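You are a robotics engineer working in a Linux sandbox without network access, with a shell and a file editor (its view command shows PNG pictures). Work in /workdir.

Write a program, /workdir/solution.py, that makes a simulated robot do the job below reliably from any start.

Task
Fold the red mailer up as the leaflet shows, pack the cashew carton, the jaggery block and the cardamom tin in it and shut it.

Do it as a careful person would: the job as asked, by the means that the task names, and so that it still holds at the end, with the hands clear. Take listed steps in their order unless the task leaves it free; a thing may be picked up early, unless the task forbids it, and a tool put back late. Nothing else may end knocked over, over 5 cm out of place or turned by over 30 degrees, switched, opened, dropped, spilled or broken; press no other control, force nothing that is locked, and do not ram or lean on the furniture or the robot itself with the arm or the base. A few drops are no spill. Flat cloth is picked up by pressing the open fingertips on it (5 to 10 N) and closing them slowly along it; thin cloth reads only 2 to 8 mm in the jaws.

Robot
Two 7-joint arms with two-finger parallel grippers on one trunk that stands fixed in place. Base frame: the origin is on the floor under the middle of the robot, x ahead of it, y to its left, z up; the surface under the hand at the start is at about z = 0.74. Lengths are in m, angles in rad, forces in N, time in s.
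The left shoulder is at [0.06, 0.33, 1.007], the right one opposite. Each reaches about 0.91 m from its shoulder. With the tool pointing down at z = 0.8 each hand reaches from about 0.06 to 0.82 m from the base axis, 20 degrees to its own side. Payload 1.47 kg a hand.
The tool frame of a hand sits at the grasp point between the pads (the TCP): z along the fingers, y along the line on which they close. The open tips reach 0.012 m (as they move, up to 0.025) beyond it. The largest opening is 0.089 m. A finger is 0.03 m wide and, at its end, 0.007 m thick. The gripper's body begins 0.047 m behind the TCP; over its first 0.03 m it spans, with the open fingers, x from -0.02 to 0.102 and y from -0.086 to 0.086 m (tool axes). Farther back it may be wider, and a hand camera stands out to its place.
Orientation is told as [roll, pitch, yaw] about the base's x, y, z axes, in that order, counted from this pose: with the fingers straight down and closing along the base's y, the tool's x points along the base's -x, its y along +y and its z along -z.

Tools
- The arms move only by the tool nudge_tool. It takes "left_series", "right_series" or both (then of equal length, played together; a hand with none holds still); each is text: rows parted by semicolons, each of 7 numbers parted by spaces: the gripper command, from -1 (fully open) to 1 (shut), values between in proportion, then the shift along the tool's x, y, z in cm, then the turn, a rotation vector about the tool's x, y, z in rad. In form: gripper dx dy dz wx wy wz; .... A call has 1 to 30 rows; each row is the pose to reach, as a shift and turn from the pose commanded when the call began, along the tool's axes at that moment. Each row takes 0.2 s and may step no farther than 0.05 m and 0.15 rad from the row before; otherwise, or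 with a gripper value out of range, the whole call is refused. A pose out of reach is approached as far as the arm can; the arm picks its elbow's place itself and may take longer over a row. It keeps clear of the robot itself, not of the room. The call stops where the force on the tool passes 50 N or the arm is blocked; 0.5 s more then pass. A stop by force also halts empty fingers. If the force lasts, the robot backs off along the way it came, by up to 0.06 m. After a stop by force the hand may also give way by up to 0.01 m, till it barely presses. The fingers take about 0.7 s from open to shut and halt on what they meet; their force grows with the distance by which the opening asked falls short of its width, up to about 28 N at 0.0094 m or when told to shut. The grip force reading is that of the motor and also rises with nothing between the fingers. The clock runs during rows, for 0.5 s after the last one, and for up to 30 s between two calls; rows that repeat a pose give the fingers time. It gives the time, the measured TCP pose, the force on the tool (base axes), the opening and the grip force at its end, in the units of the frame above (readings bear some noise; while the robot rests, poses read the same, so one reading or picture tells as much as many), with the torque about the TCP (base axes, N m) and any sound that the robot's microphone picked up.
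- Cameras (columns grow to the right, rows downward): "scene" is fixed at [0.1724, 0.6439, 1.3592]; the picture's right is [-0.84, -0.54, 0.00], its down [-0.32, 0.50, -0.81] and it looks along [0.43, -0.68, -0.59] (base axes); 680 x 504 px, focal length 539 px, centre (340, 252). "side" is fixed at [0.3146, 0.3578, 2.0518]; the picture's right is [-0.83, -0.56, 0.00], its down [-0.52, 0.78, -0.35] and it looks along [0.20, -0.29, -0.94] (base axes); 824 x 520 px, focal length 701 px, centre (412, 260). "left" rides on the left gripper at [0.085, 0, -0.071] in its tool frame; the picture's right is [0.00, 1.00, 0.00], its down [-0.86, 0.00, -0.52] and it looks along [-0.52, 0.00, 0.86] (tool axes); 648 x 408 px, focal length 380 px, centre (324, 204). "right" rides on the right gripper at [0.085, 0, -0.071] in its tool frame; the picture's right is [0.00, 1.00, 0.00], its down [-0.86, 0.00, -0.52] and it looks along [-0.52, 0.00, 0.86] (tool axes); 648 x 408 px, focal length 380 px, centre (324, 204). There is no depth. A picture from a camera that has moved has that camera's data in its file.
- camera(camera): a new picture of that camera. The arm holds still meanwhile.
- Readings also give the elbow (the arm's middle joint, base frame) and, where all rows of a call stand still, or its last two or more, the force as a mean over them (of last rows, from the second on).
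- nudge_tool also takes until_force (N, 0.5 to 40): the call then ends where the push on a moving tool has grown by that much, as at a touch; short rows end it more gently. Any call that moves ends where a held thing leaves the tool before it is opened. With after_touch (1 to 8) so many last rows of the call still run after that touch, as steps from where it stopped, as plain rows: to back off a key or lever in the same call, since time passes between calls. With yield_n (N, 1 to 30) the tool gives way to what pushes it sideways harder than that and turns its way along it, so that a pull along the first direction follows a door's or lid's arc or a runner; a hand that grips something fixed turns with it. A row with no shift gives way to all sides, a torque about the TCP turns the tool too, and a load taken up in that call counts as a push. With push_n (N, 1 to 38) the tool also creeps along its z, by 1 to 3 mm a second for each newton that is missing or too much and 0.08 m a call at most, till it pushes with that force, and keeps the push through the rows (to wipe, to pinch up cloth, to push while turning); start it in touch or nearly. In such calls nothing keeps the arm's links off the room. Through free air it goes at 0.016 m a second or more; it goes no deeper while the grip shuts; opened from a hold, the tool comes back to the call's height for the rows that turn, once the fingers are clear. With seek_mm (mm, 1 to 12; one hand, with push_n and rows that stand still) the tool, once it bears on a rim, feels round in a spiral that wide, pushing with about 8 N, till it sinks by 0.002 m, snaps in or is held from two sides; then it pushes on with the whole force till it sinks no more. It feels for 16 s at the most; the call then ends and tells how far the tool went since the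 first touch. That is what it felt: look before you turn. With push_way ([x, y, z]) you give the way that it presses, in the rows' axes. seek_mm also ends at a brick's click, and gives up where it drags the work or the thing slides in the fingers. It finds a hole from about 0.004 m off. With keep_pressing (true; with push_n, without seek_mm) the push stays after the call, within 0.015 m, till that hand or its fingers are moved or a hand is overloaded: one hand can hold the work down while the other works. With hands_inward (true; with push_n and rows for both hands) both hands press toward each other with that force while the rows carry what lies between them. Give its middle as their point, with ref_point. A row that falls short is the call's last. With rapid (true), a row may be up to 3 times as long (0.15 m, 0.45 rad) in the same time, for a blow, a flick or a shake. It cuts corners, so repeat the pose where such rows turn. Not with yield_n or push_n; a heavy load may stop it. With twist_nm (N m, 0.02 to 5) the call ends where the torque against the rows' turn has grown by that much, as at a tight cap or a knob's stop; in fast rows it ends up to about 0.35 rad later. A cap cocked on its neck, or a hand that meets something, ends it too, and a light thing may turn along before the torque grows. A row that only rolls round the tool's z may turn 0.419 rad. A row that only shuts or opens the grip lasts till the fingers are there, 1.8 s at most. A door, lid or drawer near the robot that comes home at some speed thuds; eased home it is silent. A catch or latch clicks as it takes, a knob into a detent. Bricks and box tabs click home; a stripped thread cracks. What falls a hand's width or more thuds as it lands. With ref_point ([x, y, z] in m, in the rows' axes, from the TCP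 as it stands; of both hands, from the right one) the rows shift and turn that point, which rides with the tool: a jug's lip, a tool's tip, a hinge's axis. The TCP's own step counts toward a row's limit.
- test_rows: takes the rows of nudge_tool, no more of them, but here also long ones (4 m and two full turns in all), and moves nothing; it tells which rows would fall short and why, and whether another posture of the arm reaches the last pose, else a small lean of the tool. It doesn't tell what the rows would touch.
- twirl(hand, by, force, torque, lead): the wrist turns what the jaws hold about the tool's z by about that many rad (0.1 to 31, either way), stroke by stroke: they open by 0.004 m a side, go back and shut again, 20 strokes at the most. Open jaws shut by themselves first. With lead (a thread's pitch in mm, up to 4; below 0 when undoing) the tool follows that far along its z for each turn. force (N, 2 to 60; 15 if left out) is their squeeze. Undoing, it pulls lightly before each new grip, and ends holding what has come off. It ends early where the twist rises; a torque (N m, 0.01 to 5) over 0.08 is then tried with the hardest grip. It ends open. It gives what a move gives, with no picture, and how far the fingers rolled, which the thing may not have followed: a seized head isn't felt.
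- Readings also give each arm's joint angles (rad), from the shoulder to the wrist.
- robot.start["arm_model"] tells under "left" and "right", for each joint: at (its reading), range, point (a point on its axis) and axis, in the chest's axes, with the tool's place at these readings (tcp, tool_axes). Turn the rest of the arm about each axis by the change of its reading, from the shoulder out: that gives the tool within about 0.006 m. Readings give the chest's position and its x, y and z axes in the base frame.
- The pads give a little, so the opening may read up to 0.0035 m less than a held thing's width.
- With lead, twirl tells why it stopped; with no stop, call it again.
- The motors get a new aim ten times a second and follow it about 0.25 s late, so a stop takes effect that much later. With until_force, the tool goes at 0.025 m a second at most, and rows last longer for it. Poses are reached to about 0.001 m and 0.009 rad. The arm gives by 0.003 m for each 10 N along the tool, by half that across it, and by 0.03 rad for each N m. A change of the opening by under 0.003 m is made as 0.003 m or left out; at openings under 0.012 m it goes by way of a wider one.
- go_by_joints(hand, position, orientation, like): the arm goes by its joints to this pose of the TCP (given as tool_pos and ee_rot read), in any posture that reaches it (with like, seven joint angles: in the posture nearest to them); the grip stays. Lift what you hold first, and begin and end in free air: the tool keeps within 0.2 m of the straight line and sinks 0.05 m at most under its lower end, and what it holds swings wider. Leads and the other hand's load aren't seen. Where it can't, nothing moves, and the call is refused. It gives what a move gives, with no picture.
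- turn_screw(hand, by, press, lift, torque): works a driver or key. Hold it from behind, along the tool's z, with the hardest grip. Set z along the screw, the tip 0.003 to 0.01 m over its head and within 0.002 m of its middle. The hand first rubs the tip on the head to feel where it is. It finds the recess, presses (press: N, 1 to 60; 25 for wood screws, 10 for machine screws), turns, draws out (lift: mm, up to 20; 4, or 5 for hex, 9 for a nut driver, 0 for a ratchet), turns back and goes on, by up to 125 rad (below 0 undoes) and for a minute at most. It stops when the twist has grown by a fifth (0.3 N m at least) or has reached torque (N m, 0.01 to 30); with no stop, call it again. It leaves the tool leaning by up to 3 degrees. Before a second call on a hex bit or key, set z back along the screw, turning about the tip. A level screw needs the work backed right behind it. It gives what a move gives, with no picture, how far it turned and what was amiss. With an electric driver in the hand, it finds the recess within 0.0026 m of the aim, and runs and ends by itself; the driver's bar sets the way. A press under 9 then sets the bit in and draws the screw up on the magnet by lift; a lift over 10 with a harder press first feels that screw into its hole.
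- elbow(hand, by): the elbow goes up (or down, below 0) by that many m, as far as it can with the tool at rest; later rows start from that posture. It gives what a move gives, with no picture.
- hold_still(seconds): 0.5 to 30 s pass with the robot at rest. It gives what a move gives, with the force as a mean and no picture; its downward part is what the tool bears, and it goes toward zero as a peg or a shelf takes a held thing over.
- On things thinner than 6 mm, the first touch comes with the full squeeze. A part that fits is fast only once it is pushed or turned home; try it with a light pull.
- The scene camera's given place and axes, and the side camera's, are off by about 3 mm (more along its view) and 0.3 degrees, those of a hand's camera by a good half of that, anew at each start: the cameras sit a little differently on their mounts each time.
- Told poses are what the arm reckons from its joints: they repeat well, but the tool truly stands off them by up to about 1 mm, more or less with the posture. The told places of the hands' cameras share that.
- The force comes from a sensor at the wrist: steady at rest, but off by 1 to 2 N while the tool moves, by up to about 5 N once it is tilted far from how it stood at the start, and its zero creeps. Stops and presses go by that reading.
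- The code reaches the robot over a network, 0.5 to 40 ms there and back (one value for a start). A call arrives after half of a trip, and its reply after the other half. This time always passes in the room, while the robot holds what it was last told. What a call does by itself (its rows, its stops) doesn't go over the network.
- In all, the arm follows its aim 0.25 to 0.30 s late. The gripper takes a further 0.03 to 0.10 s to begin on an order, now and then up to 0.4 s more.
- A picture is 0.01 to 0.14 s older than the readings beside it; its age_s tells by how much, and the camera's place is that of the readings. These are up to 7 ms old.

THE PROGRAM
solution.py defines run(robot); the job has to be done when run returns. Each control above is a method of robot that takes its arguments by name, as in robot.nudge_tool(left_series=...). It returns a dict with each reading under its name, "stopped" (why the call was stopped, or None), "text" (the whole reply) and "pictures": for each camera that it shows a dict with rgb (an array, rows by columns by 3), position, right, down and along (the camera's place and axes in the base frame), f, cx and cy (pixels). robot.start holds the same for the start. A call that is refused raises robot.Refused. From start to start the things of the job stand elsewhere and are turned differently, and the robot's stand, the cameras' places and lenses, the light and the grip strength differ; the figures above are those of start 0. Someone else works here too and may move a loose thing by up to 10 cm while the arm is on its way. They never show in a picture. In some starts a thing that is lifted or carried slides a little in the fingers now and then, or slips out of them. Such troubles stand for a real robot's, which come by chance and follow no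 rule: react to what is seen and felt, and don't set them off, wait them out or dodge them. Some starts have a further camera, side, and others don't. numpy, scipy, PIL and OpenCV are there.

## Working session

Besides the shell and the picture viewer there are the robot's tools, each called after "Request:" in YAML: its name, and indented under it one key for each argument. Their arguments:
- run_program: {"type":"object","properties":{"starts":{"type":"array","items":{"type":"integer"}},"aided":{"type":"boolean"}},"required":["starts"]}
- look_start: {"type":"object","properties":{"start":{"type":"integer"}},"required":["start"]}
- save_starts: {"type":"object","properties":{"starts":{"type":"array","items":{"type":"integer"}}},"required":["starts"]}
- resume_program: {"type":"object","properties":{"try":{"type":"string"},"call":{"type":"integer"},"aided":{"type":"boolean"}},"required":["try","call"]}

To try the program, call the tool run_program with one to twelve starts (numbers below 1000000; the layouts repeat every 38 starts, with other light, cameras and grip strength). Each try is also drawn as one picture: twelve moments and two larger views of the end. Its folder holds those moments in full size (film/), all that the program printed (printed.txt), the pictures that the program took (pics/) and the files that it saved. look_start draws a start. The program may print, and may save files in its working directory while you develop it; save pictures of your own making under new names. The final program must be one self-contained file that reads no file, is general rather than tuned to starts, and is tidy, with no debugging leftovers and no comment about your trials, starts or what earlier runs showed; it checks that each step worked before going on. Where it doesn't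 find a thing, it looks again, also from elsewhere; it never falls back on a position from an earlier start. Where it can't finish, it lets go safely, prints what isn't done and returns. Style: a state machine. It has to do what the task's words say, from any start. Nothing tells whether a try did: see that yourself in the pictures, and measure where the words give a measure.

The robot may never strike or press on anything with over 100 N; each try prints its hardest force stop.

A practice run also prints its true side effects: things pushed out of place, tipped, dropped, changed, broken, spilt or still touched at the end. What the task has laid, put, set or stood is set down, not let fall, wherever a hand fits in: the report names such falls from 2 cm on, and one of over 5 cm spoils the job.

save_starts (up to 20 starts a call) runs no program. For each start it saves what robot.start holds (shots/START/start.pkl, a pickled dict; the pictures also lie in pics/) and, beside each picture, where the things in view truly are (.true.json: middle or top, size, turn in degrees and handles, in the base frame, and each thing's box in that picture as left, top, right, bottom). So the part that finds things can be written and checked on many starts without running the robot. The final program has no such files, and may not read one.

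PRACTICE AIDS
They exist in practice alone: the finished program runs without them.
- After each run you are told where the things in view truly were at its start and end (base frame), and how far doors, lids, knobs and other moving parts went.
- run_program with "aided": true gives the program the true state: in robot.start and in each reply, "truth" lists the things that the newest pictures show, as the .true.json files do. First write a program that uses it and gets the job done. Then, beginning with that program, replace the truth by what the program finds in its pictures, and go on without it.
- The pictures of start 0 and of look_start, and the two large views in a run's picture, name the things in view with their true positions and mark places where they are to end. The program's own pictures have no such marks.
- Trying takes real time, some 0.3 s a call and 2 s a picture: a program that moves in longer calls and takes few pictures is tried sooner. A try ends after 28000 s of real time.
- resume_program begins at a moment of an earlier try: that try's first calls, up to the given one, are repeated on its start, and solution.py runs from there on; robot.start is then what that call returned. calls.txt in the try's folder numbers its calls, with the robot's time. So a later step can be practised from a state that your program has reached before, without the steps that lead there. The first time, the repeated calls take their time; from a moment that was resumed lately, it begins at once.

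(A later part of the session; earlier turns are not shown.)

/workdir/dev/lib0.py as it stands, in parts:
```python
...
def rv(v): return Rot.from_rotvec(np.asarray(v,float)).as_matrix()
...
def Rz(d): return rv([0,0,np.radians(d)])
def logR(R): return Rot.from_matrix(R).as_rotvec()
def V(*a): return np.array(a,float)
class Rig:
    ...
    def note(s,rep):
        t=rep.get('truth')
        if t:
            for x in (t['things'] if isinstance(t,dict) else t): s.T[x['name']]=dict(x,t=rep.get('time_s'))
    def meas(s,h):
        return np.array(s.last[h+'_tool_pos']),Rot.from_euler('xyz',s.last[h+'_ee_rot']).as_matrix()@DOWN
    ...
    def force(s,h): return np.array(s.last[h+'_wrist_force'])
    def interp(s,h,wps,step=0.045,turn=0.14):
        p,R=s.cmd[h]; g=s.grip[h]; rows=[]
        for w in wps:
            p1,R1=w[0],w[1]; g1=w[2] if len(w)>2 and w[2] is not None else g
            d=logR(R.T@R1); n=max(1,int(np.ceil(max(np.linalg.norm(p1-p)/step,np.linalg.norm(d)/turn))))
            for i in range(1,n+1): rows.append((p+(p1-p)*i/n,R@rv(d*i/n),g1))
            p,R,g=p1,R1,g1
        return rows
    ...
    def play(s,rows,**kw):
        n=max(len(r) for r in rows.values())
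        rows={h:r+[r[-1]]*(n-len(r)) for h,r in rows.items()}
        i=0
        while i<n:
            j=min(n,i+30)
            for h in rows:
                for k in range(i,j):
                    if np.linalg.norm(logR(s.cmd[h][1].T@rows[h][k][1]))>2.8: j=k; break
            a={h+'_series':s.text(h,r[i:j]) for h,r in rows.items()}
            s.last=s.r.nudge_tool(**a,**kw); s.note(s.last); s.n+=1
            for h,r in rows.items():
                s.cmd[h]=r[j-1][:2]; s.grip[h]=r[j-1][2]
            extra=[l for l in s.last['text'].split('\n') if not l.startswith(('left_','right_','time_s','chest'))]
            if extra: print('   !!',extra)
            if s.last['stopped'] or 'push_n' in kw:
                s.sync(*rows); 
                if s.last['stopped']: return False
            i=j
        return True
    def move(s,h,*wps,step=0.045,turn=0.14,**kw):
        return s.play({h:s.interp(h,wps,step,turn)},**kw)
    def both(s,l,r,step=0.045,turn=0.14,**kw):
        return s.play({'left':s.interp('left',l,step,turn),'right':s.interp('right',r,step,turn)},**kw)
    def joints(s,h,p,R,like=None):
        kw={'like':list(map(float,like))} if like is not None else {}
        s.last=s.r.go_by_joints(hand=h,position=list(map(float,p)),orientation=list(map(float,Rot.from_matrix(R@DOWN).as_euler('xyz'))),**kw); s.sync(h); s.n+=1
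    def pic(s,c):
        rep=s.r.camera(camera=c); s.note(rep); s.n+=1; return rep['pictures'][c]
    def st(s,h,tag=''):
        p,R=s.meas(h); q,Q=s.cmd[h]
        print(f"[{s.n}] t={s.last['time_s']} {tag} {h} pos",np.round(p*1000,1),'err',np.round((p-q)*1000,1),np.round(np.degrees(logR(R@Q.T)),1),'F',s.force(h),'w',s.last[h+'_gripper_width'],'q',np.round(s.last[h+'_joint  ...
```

```bash
cd /workdir; ls runs/003_start0 runs/003_start0/*/; cut -c1-700 runs/003_start0/printed.txt | head -70; head -20 runs/003_start0/calls.txt | cut -c1-200
```

```text
runs/003_start0:
calls.txt
film
film.png
pics
printed.txt
solution.py

runs/003_start0/film/:
00_0s.png
01_5s.png
02_10s.png
03_10s.png
04_16s.png
05_24s.png
06_33s.png
07_33s.png
08_40s.png
09_40s.png
10_46s.png
11_49s.png

runs/003_start0/pics/:
000_left.json
000_left.png
000_right.json
000_right.png
000_scene.json
000_scene.png
000_side.json
000_side.png
002_left.json
002_left.png
025_left.json
025_left.png
026_scene.json
026_scene.png
028_left.json
028_left.png
032_left.json
032_left.png
034_left.json
034_left.png
036_left.json
036_left.png
039_left.json
039_left.png
041_left.json
041_left.png
['stopped', 'text', 'time_s', 'left_tool_pos', 'left_ee_rot', 'left_wrist_force', 'left_torque', 'left_gripper_width', 'left_grasp_force', 'left_joint angles', 'left_elbow', 'right_tool_pos', 'right_ee_rot', 'right_wrist_force', 'right_torque', 'right_gripper_width', 'right_grasp_force', 'right_joint angles', 'right_elbow', 'chest position', 'chest axes', 'truth', 'pictures', 'arm_model'] [{'name': 'red mailer', 'centre': [0.497, 0.131, 0.741], 'size': [0.186, 0.118, 0.003], 'yaw': -117.0, 'tilt': 0, 'foot_top_z': [0.74, 0.743]}, {'name': 'cashew carton', 'centre': [0.546, -0.287, 0.758], 'size': [0.075, 0.048, 0.021], 'yaw':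 -116.0, 'tilt': 0, 'foot_top_z': [0.748, 0.769]}, {'name': 'red ma
['Refused', 'start']
   !! ["left joints allow a turn about the tool's z of: [0.698, -6.283]", "right joints allow a turn about the tool's z of: [6.283, -0.524]"]
time_s: 1.8
left_tool_pos: [0.6198, 0.0501, 1.0005]
left_ee_rot: [-0.002, -0.435, 0.005]
left_wrist_force: [0.2, 0.2, 0.0]
left_torque: [-0.06, 0.03, -0.05]
left_gripper_width: 0.0887
left_grasp_force: 0.1
left_joint angles: [0.442, 0.248, 0.087, 1.77, -0.339, 0.771, -2.414]
left_elbow: [0.1691, 0.2741, 1.2779]
right_tool_pos: [0.4197, -0.42, 0.82]
right_ee_rot: [0.0, -0.002, -0.002]
right_wrist_force: [-0.4, -0.2, -0.4]
right_torque: [0.03, -0.05, 0.01]
right_gripper_width: 0.0
right_grasp_force: 22.0
right_joint angles: [1.257, -0.796, -1.499, 2.51, -1.005, 1.005, -2.655]
right_elbow: [0.0458, -0.5429, 1.215]
left joints allow a turn about the tool's z of: [0.698, -6.283]
right joints allow a turn about the tool's z of: [6.283, -0.524]
chest position: [-0.0, -0.0001, 1.007]
chest axes: [[1.0, -0.0001, 0.0], [0.0001, 1.0, 0.0001], [0.0, -0.0001, 1.0]] ['stopped', 'text', 'time_s', 'left_tool_pos', 'left_ee_rot', 'left_wrist_force', 'left_torque', 'left_gripper_width', 'left_grasp_force', 'left_joint angles', 'left_elbow', 'right_tool_pos', 'right_ee_rot', 'right_wrist_force', 'right_torque', 'right_gripper_width', 'right_grasp_force', 'right_joint angles', 'right_elbow', "left joints allow a turn about the tool's z of", "right joints allow a turn about the tool's z of", 'chest position', 'chest axes', 'truth', 'pictures'] dict_keys([]) [{'name': 'red mailer', 'centre': [0.497, 0.131, 0.741], 'size': [0.186, 0.118, 0.003], 'yaw': -117.0, 'tilt': 0, 'foot_top_z': 
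   !! ["right joints allow a turn about the tool's z of: [6.283, -0.524]"]
[3] t=3.0 above right pos [ 419.9 -420.   775.5] err [-0.1  0.   0.5] [-0.  -0.1 -0.2] F [-0.4  0.2  0.3] w 0.0 q [ 1.38 -0.8  -1.69  2.51 -1.13  0.91 -2.59]
   !! ["right joints allow a turn about the tool's z of: [6.283, -0.524]", "stopped in row 8 (right hand): the force on the tool changed by as much as was asked; the commanded pose now lies on the row's line, as far along as the tool got"]
[4] t=5.1 touch 1 right pos [ 420.  -420.6  764.2] err [0. 0. 0.] [0. 0. 0.] F [-0.1  0.3  0.7] w 0.0 q [ 1.41 -0.8  -1.74  2.51 -1.16  0.89 -2.57]
stopped in row 8 (right hand): the force on the tool changed by as much as was asked; the commanded pose now lies on the row's line, as far along as the tool got
   !! ["right joints allow a turn about the tool's z of: [6.283, -0.524]"]
   !! ["right joints allow a turn about the tool's z of: [6.283, -0.524]"]
[6] t=7.6 above right pos [ 419.9 -420.   774.8] err [-0.1  0.  -0.2] [-0.1 -0.1  0.3] F [ 0.1  0.1 -0.1] w 0.022 q [ 1.38 -0.8  -1.7   2.51 -1.13  0.91 -2.6 ]
   !! ["right joints allow a turn about the tool's z of: [6.283, -0.524]", "stopped in row 7 (right hand): the force on the tool changed by as much as was asked; the commanded pose now lies on the row's line, as far along as the tool got"]
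[7] t=9.5 touch 0.5 right pos [ 420.2 -419.2  765. ] err [0. 0. 0.] [0. 0. 0.] F [-0.2  0.1  0.3] w 0.022 q [ 1.41 -0.8  -1.74  2.51 -1.16  0.89 -2.58]
stopped in row 7 (right hand): the force on the tool changed by as much as was asked; the commanded pose now lies on the row's line, as far along as the tool got
   !! ["right joints allow a turn about the tool's z of: [6.283, -0.524]"]
   !! ["right joints allow a turn about the tool's z of: [6.283, -0.524]"]
[9] t=11.9 above right pos [ 419.9 -420.5  774.6] err [-0.1 -0.5 -0.4] [-0.  -0.1 -0.2] F [-0.1  0.   0. ] w 0.0448 q [ 1.38 -0.8  -1.7   2.51 -1.13  0.9  -2.59]
   !! ["right joints allow a turn about the tool's z of: [6.283, -0.524]", "stopped in row 8 (right hand): the force on the tool changed by as much as was asked; the commanded pose now lies on the row's line, as far along as the tool got"]
[10] t=13.9 touch 0 right pos [ 419.8 -420.5  763.5] err [0. 0. 0.] [0. 0. 0.] F [0.  0.1 0. ] w 0.0448 q [ 1.41 -0.8  -1.75  2.51 -1.16  0.88 -2.57]
stopped in row 8 (right hand): the force on the tool changed by as much as was asked; the commanded pose now lies on the row's line, as far along as the tool got
   !! ["right joints allow a turn about the tool's z of: [6.283, -0.524]"]
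   !! ["right joints allow a turn about the tool's z of: [6.283, -0.524]"]
[12] t=16.1 above right pos [ 419.4 -420.1  774.9] err [-0.6 -0.1 -0.1] [ 0.  -0.1  0.3] F [ 0.  -0.1 -0.2] w 0.0668 q [ 1.38 -0.8  -1.7   2.52 -1.13  0.9  -2.6 ]
   !! ["right joints allow a turn about the tool's z of: [6.283, -0.524]", "stopped in row 10 (right hand): the force on the tool changed by as much as was asked; the commanded pose now lies on the row's line, as far along as the tool got"]
[13] t=18.7 touch -0.5 right pos [ 420.5 -419.8  759.3] err [0. 0. 0.] [0. 0. 0.] F [-0.1 -0.2  0.5] w 0.0668 q [ 1.43 -0.81 -1.76  2.51 -1.18  0.88 -2.57]
stopped in row 10 (right hand): the force on the tool changed by as much as was asked; the commanded pose now lies on the row's line, as far along as the tool got
   !! ["right joints allow a turn about the tool's z of: [6.283, -0.524]"]
   !! ["right joints allow a turn about the tool's z of: [6.283, -0.524]"]
[15] t=20.8 above right pos [ 419.2 -420.3  774.5] err [-0.8 -0.3 -0.5] [-0.  -0.1 -0.2] F [0.  0.2 0. ] w 0.0887 q [ 1.38 -0.8  -1.7   2.52 -1.13  0.9  -2.59]
   !! ["right joints allow a turn about the tool's z of: [6.283, -0.524]", "stopped in row 14 (right hand): the force on the tool changed by as much as was asked; the commanded pose now lies on the row's line, as far along as the tool got"]
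[16] t=24.2 touch -1 right pos [ 419.6 -420.1  752.3] err [0. 0. 0.] [0. 0. 0.] F [-0.2  0.   0.7] w 0.0887 q [ 1.45 -0.81 -1.8   2.51 -1.2   0.86 -2.56]
stopped in row 14 (right hand): the force on the tool changed by as much as was asked; the commanded pose now lies on the row's line, as far along as the tool got
   !! ["right joints allow a turn about the tool's z of: [6.283, -0.524]"]
   !! ["left joints allow a turn about the tool's z of: [0.0, -5.934]", "right joints allow a turn about the tool's z of: [5.76, -1.047]"]
[18] t=27.1  left pos [ 498.9  249.4 1050.1] err [-1.1 -0.6  0.1] [-0.2  0.1  0.1] F [-0.1  0.1 -0.1] w 0.0887 q [ 0.21 -0.11 -0.03  1.92  0.    1.33 -2.96]
[18] t=27.1  right pos [ 500.2 -149.9  949.6] err [ 0.2  0.1 -0.4] [-0.2  0.1 -0.3] F [ 0.5 -0.9  0.3] w 0.0 q [ 2.14 -0.58 -1.54  2.01 -0.62  1.23 -2.29]
[19] t=32.6  left pos [ 500.3   24.9 1055.9] err [0. 0. 0.] [0. 0. 0.] F [ 0.1  0.4 -0.5] w 0.0887 q [ 0.19 -0.02  0.09  2.09  1.18  1.1   1.24]
   !! ["right joints allow a turn about the tool's z of: [4.189, -2.618]"]
[22] t=35.6  right pos [ 500.1 -150.1  949.3] err [ 0.1 -0.1 -0.7] [-0.1  0.1 -0.3] F [ 0.1 -0.1  0.1] w 0.0 q [ 2.18 -0.22 -1.72  2.04 -0.25  1.08 -0.99]
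   !! ["right joints allow a turn about the tool's z of: [1.396, -5.236]"]
   !! ["right joints allow a turn about the tool's z of: [1.047, -5.76]"]
[25] t=41.6  right pos [ 500.3 -149.9  949.5] err [ 0.3  0.1 -0.5] [0.1 0.2 0.1] F [-0.2  0.1 -0.1] w 0.0 q [ 2.46 -0.08 -2.05  2.05 -0.08  1.06  2.02]
   !! ["right joints allow a turn about the tool's z of: [1.047, -5.76]"]
[27] t=42.8  right pos [ 500.4 -149.9  949.5] err [ 0.4  0.1 -0.5] [0.1 0.2 0.1] F [-0.1  0.2 -0.1] w 0.0536 q [ 2.46 -0.08 -2.05  2.05 -0.08  1.06  2.02]
   !! ["right joints allow a turn about the tool's z of: [1.047, -5.76]"]
[29] t=44.0  right pos [ 500.3 -149.9  949.5] err [ 0.3  0.1 -0.5] [0.1 0.2 0.1] F [-0.2  0.   0. ] w 0.0887 q [ 2.46 -0.08 -2.05  2.05 -0.08  1.06  2.02]
   !! ["right joints allow a turn about the tool's z of: [0.698, -5.934]"]
[31] t=45.5  right pos [ 500.5  -19.7 1018.7] err [ 0.5  0.3 -1.3] [-0.   0.1  0.2] F [-0.3  0.  -0.3] w 0.0137 q [ 2.86 -0.38 -2.06  1.62 -0.34  1.35  2.42]
   !! ["right joints allow a turn about the tool's z of: [2.269, -4.363]"]
1 1.8 s nudge_tool
2 1.8 s camera
3 3.0 s nudge_tool
4 5.1 s nudge_tool
5 6.0 s nudge_tool
6 7.6 s nudge_tool
7 9.5 s nudge_tool
8 10.3 s nudge_tool
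9 11.9 s nudge_tool
10 13.9 s nudge_tool
11 14.7 s nudge_tool
12 16.1 s nudge_tool
13 18.7 s nudge_tool
14 19.4 s nudge_tool
15 20.8 s nudge_tool
16 24.2 s nudge_tool
17 24.9 s nudge_tool
18 27.1 s nudge_tool
19 32.6 s go_by_joints
20 32.6 s camera
```

View /workdir/runs/003_start0/film.png

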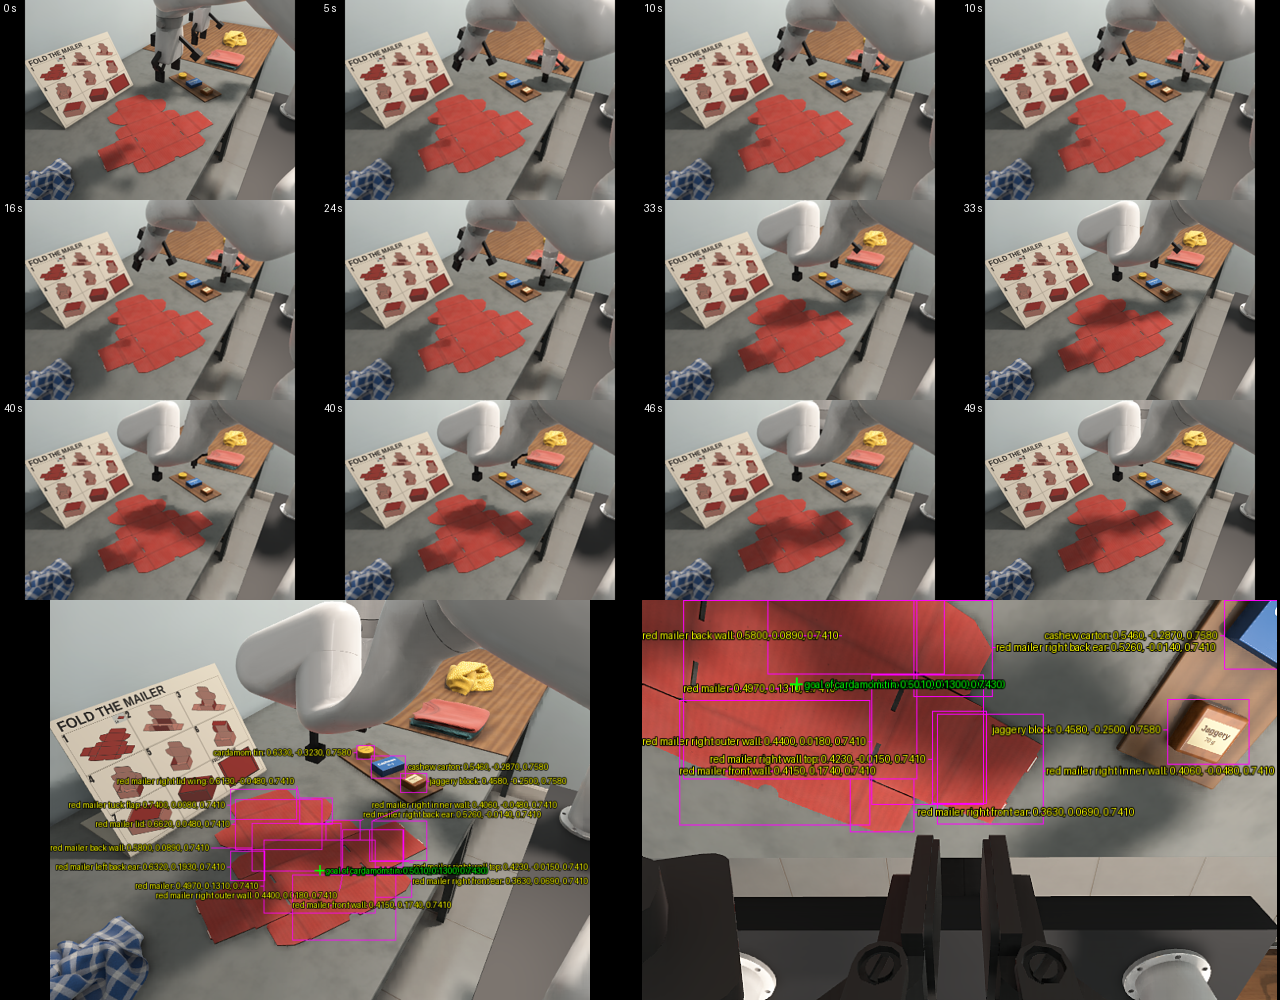

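```bash
cd /workdir; python3 - <<'E'
import cv2,numpy as np
P='runs/003_start0/pics/'
ims=[cv2.rotate(cv2.imread(P+f+'_left.png'),cv2.ROTATE_180) for f in ['002','025','028','032','034','036','039','041']]
ims=[(255*(im/255.)**0.6).astype(np.uint8) for im in ims]
ims.append(ims[0]*0)
cv2.imwrite('/tmp/a.png',np.vstack([np.hstack(ims[i:i+3]) for i in (0,3,6)]))
E
```

```text
(no output)
```

View /tmp/a.png

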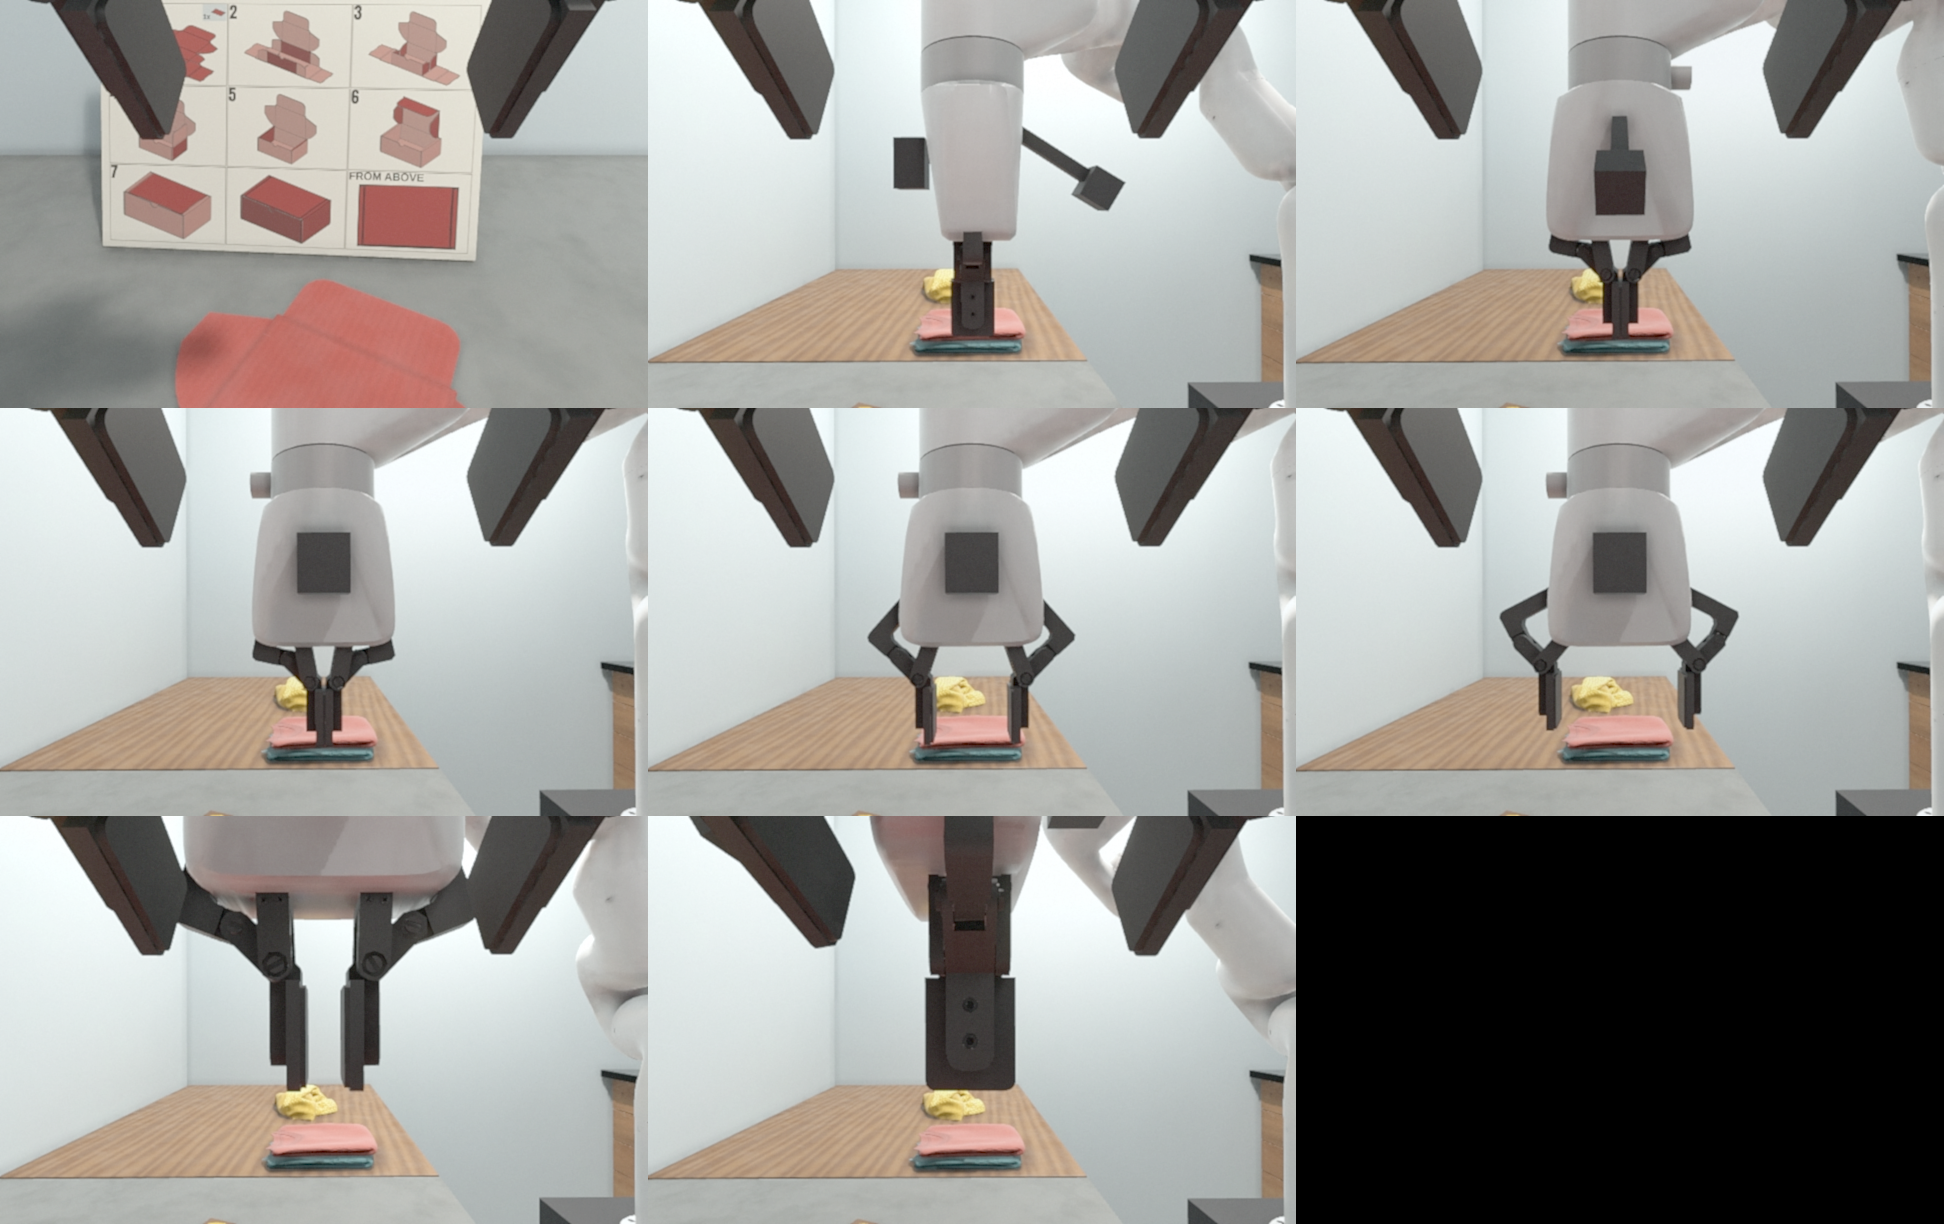

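```bash
cd /workdir; sed -i "s/('left_','right_','time_s','chest')/('left','right','time_s','chest')/; s/if extra: print('   !!',extra)/if extra and 'as much as was asked' not in extra[0]: print('   !!',[e[:200] for e in extra])/" dev/lib0.py
cat >> dev/lib0.py <<'E'
TABLE=0.74
def ori(cam,az=0,lean=0):
    R=Rz(cam)@np.diag([1.,-1,-1])
    return rv(np.radians(lean)*V(-np.sin(np.radians(az)),np.cos(np.radians(az)),0))@R
def gcmd(w): return 1-2*w/89.0
def reach(w): return np.interp(w,[0,11,22,33,45,56,67,78,89],[24.5,24.9,24.9,24.4,23.5,21.8,19.4,16.3,12.3])
SH={'front wall':'F','back wall':'B','left front ear':'lfe','right front ear':'rfe','left back ear':'lbe','right back ear':'rbe','left outer wall':'lO','left wall top':'lT','left inner wall':'lI','right outer wall':'rO','right wall top':'rT','right inner wall':'rI','lid':'L','left lid wing':'lW','right lid wing':'rW','tuck flap':'K'}
class MR(Rig):
    def frame(s):
        T=s.T; now=s.last['time_s']
        L={'red mailer right outer wall':(93.3,0),'red mailer left outer wall':(-93.3,0),'red mailer front wall':(0,-59),'red mailer back wall':(0,59),'red mailer':(0,0)}
        ns=[n for n in L if n in T and T[n]['t']>=now-0.3]
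        if len(ns)<3:
            s.pic('scene'); s.pic('side'); ns=[n for n in L if n in T and T[n]['t']>=now-0.3]
        if len(ns)<3:
            s.c=V(*T['red mailer']['centre'][:2],TABLE); s.yaw=T['red mailer']['yaw']
        else:
            A=np.array([L[n] for n in ns])/1000; B=np.array([T[n].get('pivot',T[n]['centre'])[:2] for n in ns])
            A0=A-A.mean(0);B0=B-B.mean(0)
            s.yaw=np.degrees(np.arctan2((A0[:,0]*B0[:,1]-A0[:,1]*B0[:,0]).sum(),(A0*B0).sum()))
            s.c=V(*(B.mean(0)-Rz(s.yaw)[:2,:2]@A.mean(0)),TABLE)
        s.M=Rz(s.yaw); print('frame',np.round(s.c*1000,1),round(s.yaw,1),len(ns))
    def P(s,p,R,w=0,off=(0,0,0)):
        R=s.M@R
        return (s.c+s.M@V(*p)/1000-R@(V(*off)+V(0,0,reach(w)))/1000,R,gcmd(w))
    def tip(s,h):
        p,R=s.meas(h); return s.M.T@(p+R[:,2]*reach(s.last[h+'_gripper_width']*1000)/1000-s.c)*1000
    def ang(s,tag='',hs=('left','right')):
        now=s.last['time_s']; o=f'[{s.n}] {tag} '
        for h in hs: o+=f"{h[0]}{np.round(s.tip(h),1)} F{np.round(s.M.T@s.force(h),1)} "
        m=s.T['red mailer']
        if m['t']>=now-0.3: o+=f"m{np.round(s.M.T@(V(*m['centre'])-s.c)*1000).astype(int)} y{m['yaw']-s.yaw:.0f} t{m['tilt']} "
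        for n,k in SH.items():
            t=s.T.get('red mailer '+n)
            if t and t['t']>=now-0.3 and abs(t['now'])>0.5: o+=f"{k}={t['now']:.0f} "
        print(' '.join(o.split()).replace('[ ','['))
    def rel(s,h,d,w=None):
        p,R=s.cmd[h]; return (p+s.M@V(*d)/1000,R,None if w is None else gcmd(w))
    def hold(s,h,p,R,w=0,n=15):
        s.move(h,s.P((p[0],p[1],p[2]+3),R,w))
        s.move(h,s.cmd[h],s.cmd[h],s.cmd[h],push_n=n,keep_pressing=True)
E
cat > dev/e2.py <<'E'
def run(robot):
    g=MR(robot); g.frame()
    RL=ori(180,180,15); RR=ori(0)
    g.joints('left',*g.P((-70,0,120),RL)[:2]); g.joints('right',*g.P((60,-140,120),RR)[:2])
    g.both([g.P((-60,0,20),RL)],[g.P((55,-142,6),RR)]); g.st('left'); g.st('right')
    g.hold('left',(-50,0,6),RL,n=25); g.ang('hold')
    g.move('right',g.P((55,-142,-3),RR),step=0.001,until_force=2); g.ang('table')
    z=g.tip('right')[2]
    g.move('right',g.P((55,-142,z+0.5),RR),g.P((55,-128,z+0.5),RR),step=0.001,until_force=3); g.ang('edge')
    y=g.tip('right')[1]; g.pic('scene')
    for a0 in range(0,60,10):
        r=69.5-1.0
        w=[g.P((55,y+69.5-r*np.cos(np.radians(a)),z+0.5+r*np.sin(np.radians(a))),RR) for a in np.linspace(a0,a0+10,5)]
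        g.move('right',*w); g.ang(f'a{a0+10}')
    g.pic('scene'); g.ang()
    g.move('right',g.rel('right',(0,-20,20))); g.ang('released')
    g.last=robot.hold_still(seconds=5); g.note(g.last); g.ang('later')
    g.pic('scene'); g.ang()
E
cat dev/lib0.py dev/e2.py > solution.py
```

```text
(no output)
```

Request:
run_program:
  starts: [36]
  aided: true

```text
start 36: the program crashed; ended at 29 s after 15 calls; force stops 0; side effects: parcel is still touched; picture: runs/004_start36/film.png
truly, at the start (base frame, m): red mailer middle [0.502, 0.13, 0.741], turned -91.0 degrees; cashew carton middle [0.606, -0.249, 0.758], turned 29.0 degrees; red mailer inside top [0.506, 0.13, 0.743], turned -91.0 degrees; jaggery block middle [0.657, -0.329, 0.758], turned 36.0 degrees; cardamom tin middle [0.556, -0.168, 0.758], turned 32.0 degrees; red mailer front wall middle [0.409, 0.132, 0.741], turned to 0.0 degrees (shut 90.0, open 0.0); red mailer right front ear middle [0.409, 0.015, 0.741], turned to -0.0 degrees (shut 90.0, open 0.0); red mailer left front ear middle [0.412, 0.248, 0.741], turned to -0.0 degrees (shut 90.0, open 0.0); red mailer right inner wall middle [0.499, -0.071, 0.741], turned to 0.0 degrees (shut 90.0, open 0.0); red mailer right outer wall middle [0.5, 0.003, 0.741], turned to -0.0 degrees (shut 90.0, open 0.0); red mailer left outer wall middle [0.503, 0.258, 0.741], turned to -0.0 degrees (shut 90.0, open 0.0); goods board middle [0.606, -0.249, 0.744], turned 32.0 degrees; red mailer right wall top middle [0.5, -0.034, 0.741], turned to 0.0 degrees (shut 90.0, open 0.0); red mailer left wall top middle [0.504, 0.295, 0.741], turned to 0.0 degrees (shut 90.0, open 0.0); red mailer back wall middle [0.595, 0.129,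 0.741], turned to -0.0 degrees (shut 90.0, open 0.0); red mailer left inner wall middle [0.504, 0.332, 0.741], turned to 0.0 degrees (shut 90.0, open 0.0)
truly, at the end (base frame, m): red mailer middle [0.502, 0.13, 0.741], turned -91.0 degrees; cashew carton middle [0.606, -0.249, 0.758], turned 29.0 degrees; red mailer inside top [0.506, 0.13, 0.743], turned -91.0 degrees; jaggery block middle [0.657, -0.329, 0.758], turned 36.0 degrees; cardamom tin middle [0.556, -0.168, 0.758], turned 32.0 degrees; red mailer left outer wall middle [0.504, 0.258, 0.742], turned to 0.0 degrees (shut 90.0, open 0.0); red mailer front wall middle [0.409, 0.131, 0.741], turned to 0.0 degrees (shut 90.0, open 0.0); red mailer right front ear middle [0.409, 0.015, 0.742], turned to 0.0 degrees (shut 90.0, open 0.0); red mailer back wall middle [0.595, 0.129, 0.741], turned to 0.0 degrees (shut 90.0, open 0.0); red mailer left wall top middle [0.504, 0.295, 0.742], turned to -0.0 degrees (shut 90.0, open 0.0); red mailer left back ear middle [0.595, 0.245, 0.742], turned to 0.0 degrees (shut 90.0, open 0.0); red mailer left front ear middle [0.412, 0.248, 0.742], turned to 0.0 degrees (shut 90.0, open 0.0); red mailer right outer wall middle [0.501, 0.003, 0.741], turned to -0.0 degrees (shut 90.0, open 0.0); red mailer left inner wall middle [0.505, 0.332, 0.742], turned to -0.0 degrees (shut 90.0, open 0.0); red mailer right wall top middle [0.5, -0.035, 0.741], turned to 0.0 degrees (shut 90.0, open 0.0); red mailer left lid wing middle [0.688, 0.235, 0.741], turned to 0.0 degrees (shut 90.0, open 0.0)
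truly, parts that move: red mailer front wall turns from 90 (shut) to 0 (open) degrees: 0 at the start, 0 to 0 on the way, 0 at the end; red mailer right front ear turns from 90 (shut) to 0 (open) degrees: -0 at the start, -0 to -0 on the way, 0 at the end; red mailer left front ear turns from 90 (shut) to 0 (open) degrees: -0 at the start, -0 to -0 on the way, 0 at the end; red mailer right inner wall turns from 90 (shut) to 0 (open) degrees: 0 at the start, 0 to 0 on the way, 0 at the end; red mailer right outer wall turns from 90 (shut) to 0 (open) degrees: -0 at the start, -0 to -0 on the way, -0 at the end; red mailer left outer wall turns from 90 (shut) to 0 (open) degrees: -0 at the start, -0 to -0 on the way, 0 at the end; red mailer right wall top turns from 90 (shut) to 0 (open) degrees: 0 at the start, 0 to 0 on the way, 0 at the end; red mailer left wall top turns from 90 (shut) to 0 (open) degrees: 0 at the start, 0 to 0 on the way, -0 at the end
frame [502.  130.4 740. ] -90.6 5
[3] t=12.3  left pos [501.6 197.1 784.4] err [-1.1  0.4  0.7] [-0.   0.1 -0.2] F [0.  0.3 0. ] w 0.0 q [ 0.46  0.28 -0.24  2.3   0.6   0.6   1.29]
[3] t=12.3  right pos [360.1  76.4 770.4] err [ 0.6 -0.4 -0.1] [ 0.1 -0.1 -0. ] F [ 0.8 -0.2  0.3] w 0.0 q [ 2.03  1.02 -1.26  2.01  1.15  1.09  1.8 ]
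[5] hold l[-48.9 0.1 6.1] F[-6. -9.8 24.3] r[55.4 -141.7 6.2] F[-0.2 0.9 0.5] m[0 0 1] y-0 t0
[6] table l[-48.8 0.3 6.1] F[-5.9 -9. 24.4] r[55. -142. 0.9] F[0.5 0.4 1.8] m[0 0 1] y-0 t0
[7] edge l[-48.7 0.4 6.1] F[-5.9 -8.8 24.1] r[54.8 -132.7 1.6] F[0.1 2.1 1.9] m[0 0 1] y-0 t0
[9] a10 l[-48.7 0.4 6.1] F[-5.8 -8.9 24.1] r[55.3 -132. 12.4] F[0.4 0.8 -0.1] m[0 0 1] y-0 t0
[10] a20 l[-48.6 0.4 6.1] F[-5.8 -8.7 24.1] r[55.2 -128.1 24.2] F[0.5 0.9 -0.8] m[0 0 1] y-0 t0
[11] a30 l[-48.6 0.4 6.1] F[-5.8 -8.7 23.9] r[54.6 -123.3 35.4] F[0.1 1. -0.1] m[0 0 1] y-0 t0
[12] a40 l[-48.6 0.5 6.1] F[-5.9 -8.6 24. ] r[55.8 -115.8 45.3] F[-0. 0.6 0. ] m[0 0 1] y-0 t0
[13] a50 l[-48.6 0.5 6.1] F[-5.6 -8.4 23.9] r[55.4 -107.9 52.9] F[0.4 0.8 0.1] m[0 0 1] y-0 t0
[14] a60 l[-48.5 0.5 6.1] F[-5.6 -8.5 23.8] r[55.3 -98.3 60.2] F[0.6 0.6 0.6] m[0 0 1] y-0 t0
Traceback (most recent call last):
  File "solution.py", line 125, in run
    g.pic('scene'); g.ang()
                    ~~~~~^^
  File "solution.py", line 101, in ang
    if m['t']>=now-0.3: o+=f"m{np.round(s.M.T@(V(*m['centre'])-s.c)*1000).astype(int)} y{m['yaw']-s.yaw:.0f} t{m['tilt']} "
       ^^^^^^^^^^^^^^^
TypeError: '>=' not supported between instances of 'NoneType' and 'float'
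```

```bash
cd /workdir; sed -i "s/t=rep.get('time_s'))/t=rep.get('time_s') or s.last['time_s'])/" dev/lib0.py
cat > dev/e2.py <<'E'
def run(robot):
    g=MR(robot); g.frame()
    RL=ori(180,180,10); RR=ori(0)
    g.joints('left',*g.P((-70,0,120),RL)[:2]); g.joints('right',*g.P((60,-140,120),RR)[:2])
    g.both([g.P((-30,0,20),RL,80)],[g.P((35,-142,6),RR)])
    g.hold('left',(-30,0,6),RL,80,n=30); g.ang('hold')
    g.move('right',g.P((35,-142,-3),RR),step=0.001,until_force=2); g.ang('table')
    z=g.tip('right')[2]-0.3; g.pic('scene')
    for pre in (2,4,6):
        g.move('right',g.P((35,-142,z),RR))
        g.move('right',g.P((35,-133+pre,z),RR),step=0.002); g.ang('edge')
        r=68-pre
        for a0,a1 in ((0,2),(2,5),(5,10),(10,20),(20,30),(30,45),(45,60)):
            w=[g.P((35,-65-r*np.cos(np.radians(a)),z+r*np.sin(np.radians(a))),RR) for a in np.linspace(a0,a1,4)[1:]]
            g.move('right',*w); g.ang(f'a{a1}')
            if a1>=10 and g.T['red mailer front wall']['now']<2: break
        else:
            g.pic('scene')
            g.move('right',g.rel('right',(0,-20,20))); g.ang('released')
            g.last=robot.hold_still(seconds=5); g.note(g.last); g.ang('later')
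            break
        g.move('right',g.P((35,-142,20),RR))
E
cat dev/lib0.py dev/e2.py > solution.py
```

```text
(no output)
```

Request:
run_program:
  starts: [36]
  aided: true

```text
start 36: the program ran to its end; ended at 42 s after 28 calls; force stops 0; side effects: parcel is still touched; picture: runs/005_start36/film.png
truly, at the start (base frame, m): red mailer middle [0.502, 0.13, 0.741], turned -91.0 degrees; cashew carton middle [0.606, -0.249, 0.758], turned 29.0 degrees; red mailer inside top [0.506, 0.13, 0.743], turned -91.0 degrees; jaggery block middle [0.657, -0.329, 0.758], turned 36.0 degrees; cardamom tin middle [0.556, -0.168, 0.758], turned 32.0 degrees; red mailer front wall middle [0.409, 0.132, 0.741], turned to 0.0 degrees (shut 90.0, open 0.0); red mailer right front ear middle [0.409, 0.015, 0.741], turned to -0.0 degrees (shut 90.0, open 0.0); red mailer left front ear middle [0.412, 0.248, 0.741], turned to -0.0 degrees (shut 90.0, open 0.0); red mailer right inner wall middle [0.499, -0.071, 0.741], turned to 0.0 degrees (shut 90.0, open 0.0); red mailer right outer wall middle [0.5, 0.003, 0.741], turned to -0.0 degrees (shut 90.0, open 0.0); red mailer left outer wall middle [0.503, 0.258, 0.741], turned to -0.0 degrees (shut 90.0, open 0.0); goods board middle [0.606, -0.249, 0.744], turned 32.0 degrees; red mailer right wall top middle [0.5, -0.034, 0.741], turned to 0.0 degrees (shut 90.0, open 0.0); red mailer left wall top middle [0.504, 0.295, 0.741], turned to 0.0 degrees (shut 90.0, open 0.0); red mailer back wall middle [0.595, 0.129, 0.741], turned to -0.0 degrees (shut 90.0, open 0.0); red mailer left inner wall middle [0.504, 0.332, 0.741], turned to 0.0 degrees (shut 90.0, open 0.0)
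truly, at the end (base frame, m): red mailer middle [0.505, 0.13, 0.741], turned -90.0 degrees; cashew carton middle [0.606, -0.249, 0.758], turned 29.0 degrees; red mailer inside top [0.509, 0.13, 0.743], turned -90.0 degrees; jaggery block middle [0.657, -0.329, 0.758], turned 36.0 degrees; cardamom tin middle [0.556, -0.168, 0.758], turned 32.0 degrees; red mailer front wall middle [0.412, 0.13, 0.742], turned to 0.0 degrees (shut 90.0, open 0.0); red mailer left outer wall middle [0.505, 0.257, 0.742], turned to 0.0 degrees (shut 90.0, open 0.0); red mailer back wall middle [0.598, 0.13, 0.742], turned to 0.0 degrees (shut 90.0, open 0.0); red mailer right front ear middle [0.413, 0.014, 0.742], turned to 0.0 degrees (shut 90.0, open 0.0); red mailer left back ear middle [0.596, 0.246, 0.742], turned to 0.0 degrees (shut 90.0, open 0.0); red mailer left front ear middle [0.413, 0.246, 0.742], turned to 0.0 degrees (shut 90.0, open 0.0); red mailer left wall top middle [0.505, 0.295, 0.742], turned to -0.0 degrees (shut 90.0, open 0.0); red mailer right outer wall middle [0.505, 0.002, 0.742], turned to 0.1 degrees (shut 90.0, open 0.0); red mailer left inner wall middle [0.505, 0.332, 0.742], turned to -0.0 degrees (shut 90.0, open 0.0); red mailer right back ear middle [0.596, 0.014, 0.742], turned to 0.0 degrees (shut 90.0, open 0.0); red mailer lid middle [0.689, 0.13, 0.742], turned to -0.0 degrees (shut 90.0, open 0.0)
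truly, parts that move: red mailer front wall turns from 90 (shut) to 0 (open) degrees: 0 at the start, 0 to 6.6 on the way, 0 at the end; red mailer right front ear turns from 90 (shut) to 0 (open) degrees: -0 at the start, -0 to -0 on the way, 0 at the end; red mailer left front ear turns from 90 (shut) to 0 (open) degrees: -0 at the start, -0 to -0 on the way, 0 at the end; red mailer right inner wall turns from 90 (shut) to 0 (open) degrees: 0 at the start, 0 to 0 on the way, 0 at the end; red mailer right outer wall turns from 90 (shut) to 0 (open) degrees: -0 at the start, -0 to 0.1 on the way, 0.1 at the end; red mailer left outer wall turns from 90 (shut) to 0 (open) degrees: -0 at the start, -0 to -0 on the way, 0 at the end; red mailer right wall top turns from 90 (shut) to 0 (open) degrees: 0 at the start, 0 to 0 on the way, 0 at the end; red mailer left wall top turns from 90 (shut) to 0 (open) degrees: 0 at the start, 0 to 0 on the way, -0 at the end
frame [502.  130.4 740. ] -90.6 5
[5] hold l[-29.5 1.6 4.6] F[-5.2 -5.6 22. ] r[35. -142.6 5.5] F[0.1 0.9 0.4] m[0 0 1] y-0 t0
[6] table l[-29. 3.2 4.6] F[-6.3 -9.3 31.9] r[34.4 -142.2 0.9] F[-0.1 0.5 0.7] m[0 0 1] y-0 t0
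[9] edge l[-28.8 3.1 4.4] F[-6. -7.8 29.8] r[34.9 -133.1 0.6] F[2. -4.6 4.6] m[0 0 1] y-0 t0
[10] a2 l[-28.8 3.1 4.4] F[-5.8 -7.8 29.8] r[35. -133. 0.6] F[0.6 -2.6 0.3] m[0 0 1] y-0 t0
[11] a5 l[-28.8 3.1 4.4] F[-5.8 -7.8 29.9] r[35. -133.1 4.1] F[0. -2.1 -0.9] m[0 0 1] y-0 t0 F=3
[12] a10 l[-28.7 3.3 4.4] F[-5.9 -7.8 29.8] r[35.1 -132.2 8.7] F[0.6 -2.6 -1.4] m[0 0 1] y-0 t0 F=7
[13] a20 l[-28.7 3.3 4.3] F[-5.8 -7.8 29.9] r[35.5 -127.1 22.9] F[0.3 0.7 0.2] m[0 0 1] y-0 t0
[16] edge l[-28.7 3.3 4.4] F[-5.8 -7.6 29.7] r[35.3 -132.7 0.8] F[2.6 -7.1 5.5] m[0 0 1] y-0 t0
[17] a2 l[-28.7 3.3 4.4] F[-5.8 -7.5 29.7] r[35.4 -132.5 0.8] F[1.6 -5.6 1.5] m[0 0 1] y-0 t0
[18] a5 l[-28.6 3.5 4.3] F[-5.5 -7.4 29.2] r[35.5 -132. 3.5] F[0.3 -3.2 -0.5] m[0 1 1] y1 t0 F=2
[19] a10 l[-28.6 3.5 4.3] F[-5.5 -7.4 29.2] r[35.6 -131.6 8.1] F[0.3 -2.9 -1.2] m[0 1 1] y1 t0 F=6
[20] a20 l[-28.6 3.4 4.2] F[-5.3 -6.9 28.7] r[35.5 -125.1 21.7] F[0.2 0.1 0.3] m[0 1 1] y1 t0
[23] edge l[-28.5 3.3 4.2] F[-5.5 -6.6 28.3] r[34.7 -131.3 0.8] F[2.8 -6.5 5.6] m[0 1 1] y1 t0
[24] a2 l[-28.5 3.3 4.2] F[-5.4 -6.7 28.3] r[34.8 -131.2 0.9] F[1.8 -5.1 1.5] m[0 1 1] y1 t0
[25] a5 l[-28.4 3.3 4.3] F[-4.8 -7. 30.5] r[34.9 -130.5 3.5] F[0.8 -3.6 -0.3] m[0 2 1] y1 t0 F=2
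[26] a10 l[-27.8 3.3 4. ] F[-4.4 -7.4 30.5] r[35. -129.8 8.3] F[0.7 -4.2 -1. ] m[0 3 1] y1 t0 F=6
[27] a20 l[-27.8 3.4 3.9] F[-4.5 -7.5 30.2] r[35.2 -123.7 21.5] F[0.3 0.5 0.7] m[0 3 1] y1 t0
```

```bash
cd /workdir; cat > dev/e2.py <<'E'
def run(robot):
    g=MR(robot); g.frame()
    RL=ori(180,135,12); RR=ori(0)
    g.joints('left',*g.P((-70,0,120),RL)[:2]); g.joints('right',*g.P((60,-140,120),RR)[:2])
    g.both([g.P((20,30,20),RL,0)],[g.P((25,-142,6),RR)])
    g.hold('left',(20,30,6),RL,0,n=35); g.ang('hold')
    g.move('right',g.P((25,-142,-3),RR),step=0.001,until_force=2); g.ang('table')
    z=g.tip('right')[2]-0.3; g.pic('scene')
    for pre in (10,14):
        g.move('right',g.P((25,-142,z),RR))
        g.move('right',g.P((25,-133+pre,z),RR),step=0.002); g.ang('edge')
        r=68-pre
        for a0,a1 in ((0,5),(5,10),(10,15),(15,20),(20,30),(30,45),(45,60)):
            w=[g.P((25,-65-r*np.cos(np.radians(a)),z+r*np.sin(np.radians(a))),RR) for a in np.linspace(a0,a1,4)[1:]]
            g.move('right',*w); g.ang(f'a{a1}'); print('     rot',np.round(np.degrees(g.M.T@logR(g.meas('right')[1]@g.cmd['right'][1].T)),1))
            if a1>=10 and g.T['red mailer front wall']['now']<2: break
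        else:
            g.pic('scene')
            g.move('right',g.rel('right',(0,-20,20))); g.ang('released')
            g.last=robot.hold_still(seconds=5); g.note(g.last); g.ang('later')
            break
        g.move('right',g.P((25,-142,20),RR))
E
cat dev/lib0.py dev/e2.py > solution.py
```

```text
(no output)
```

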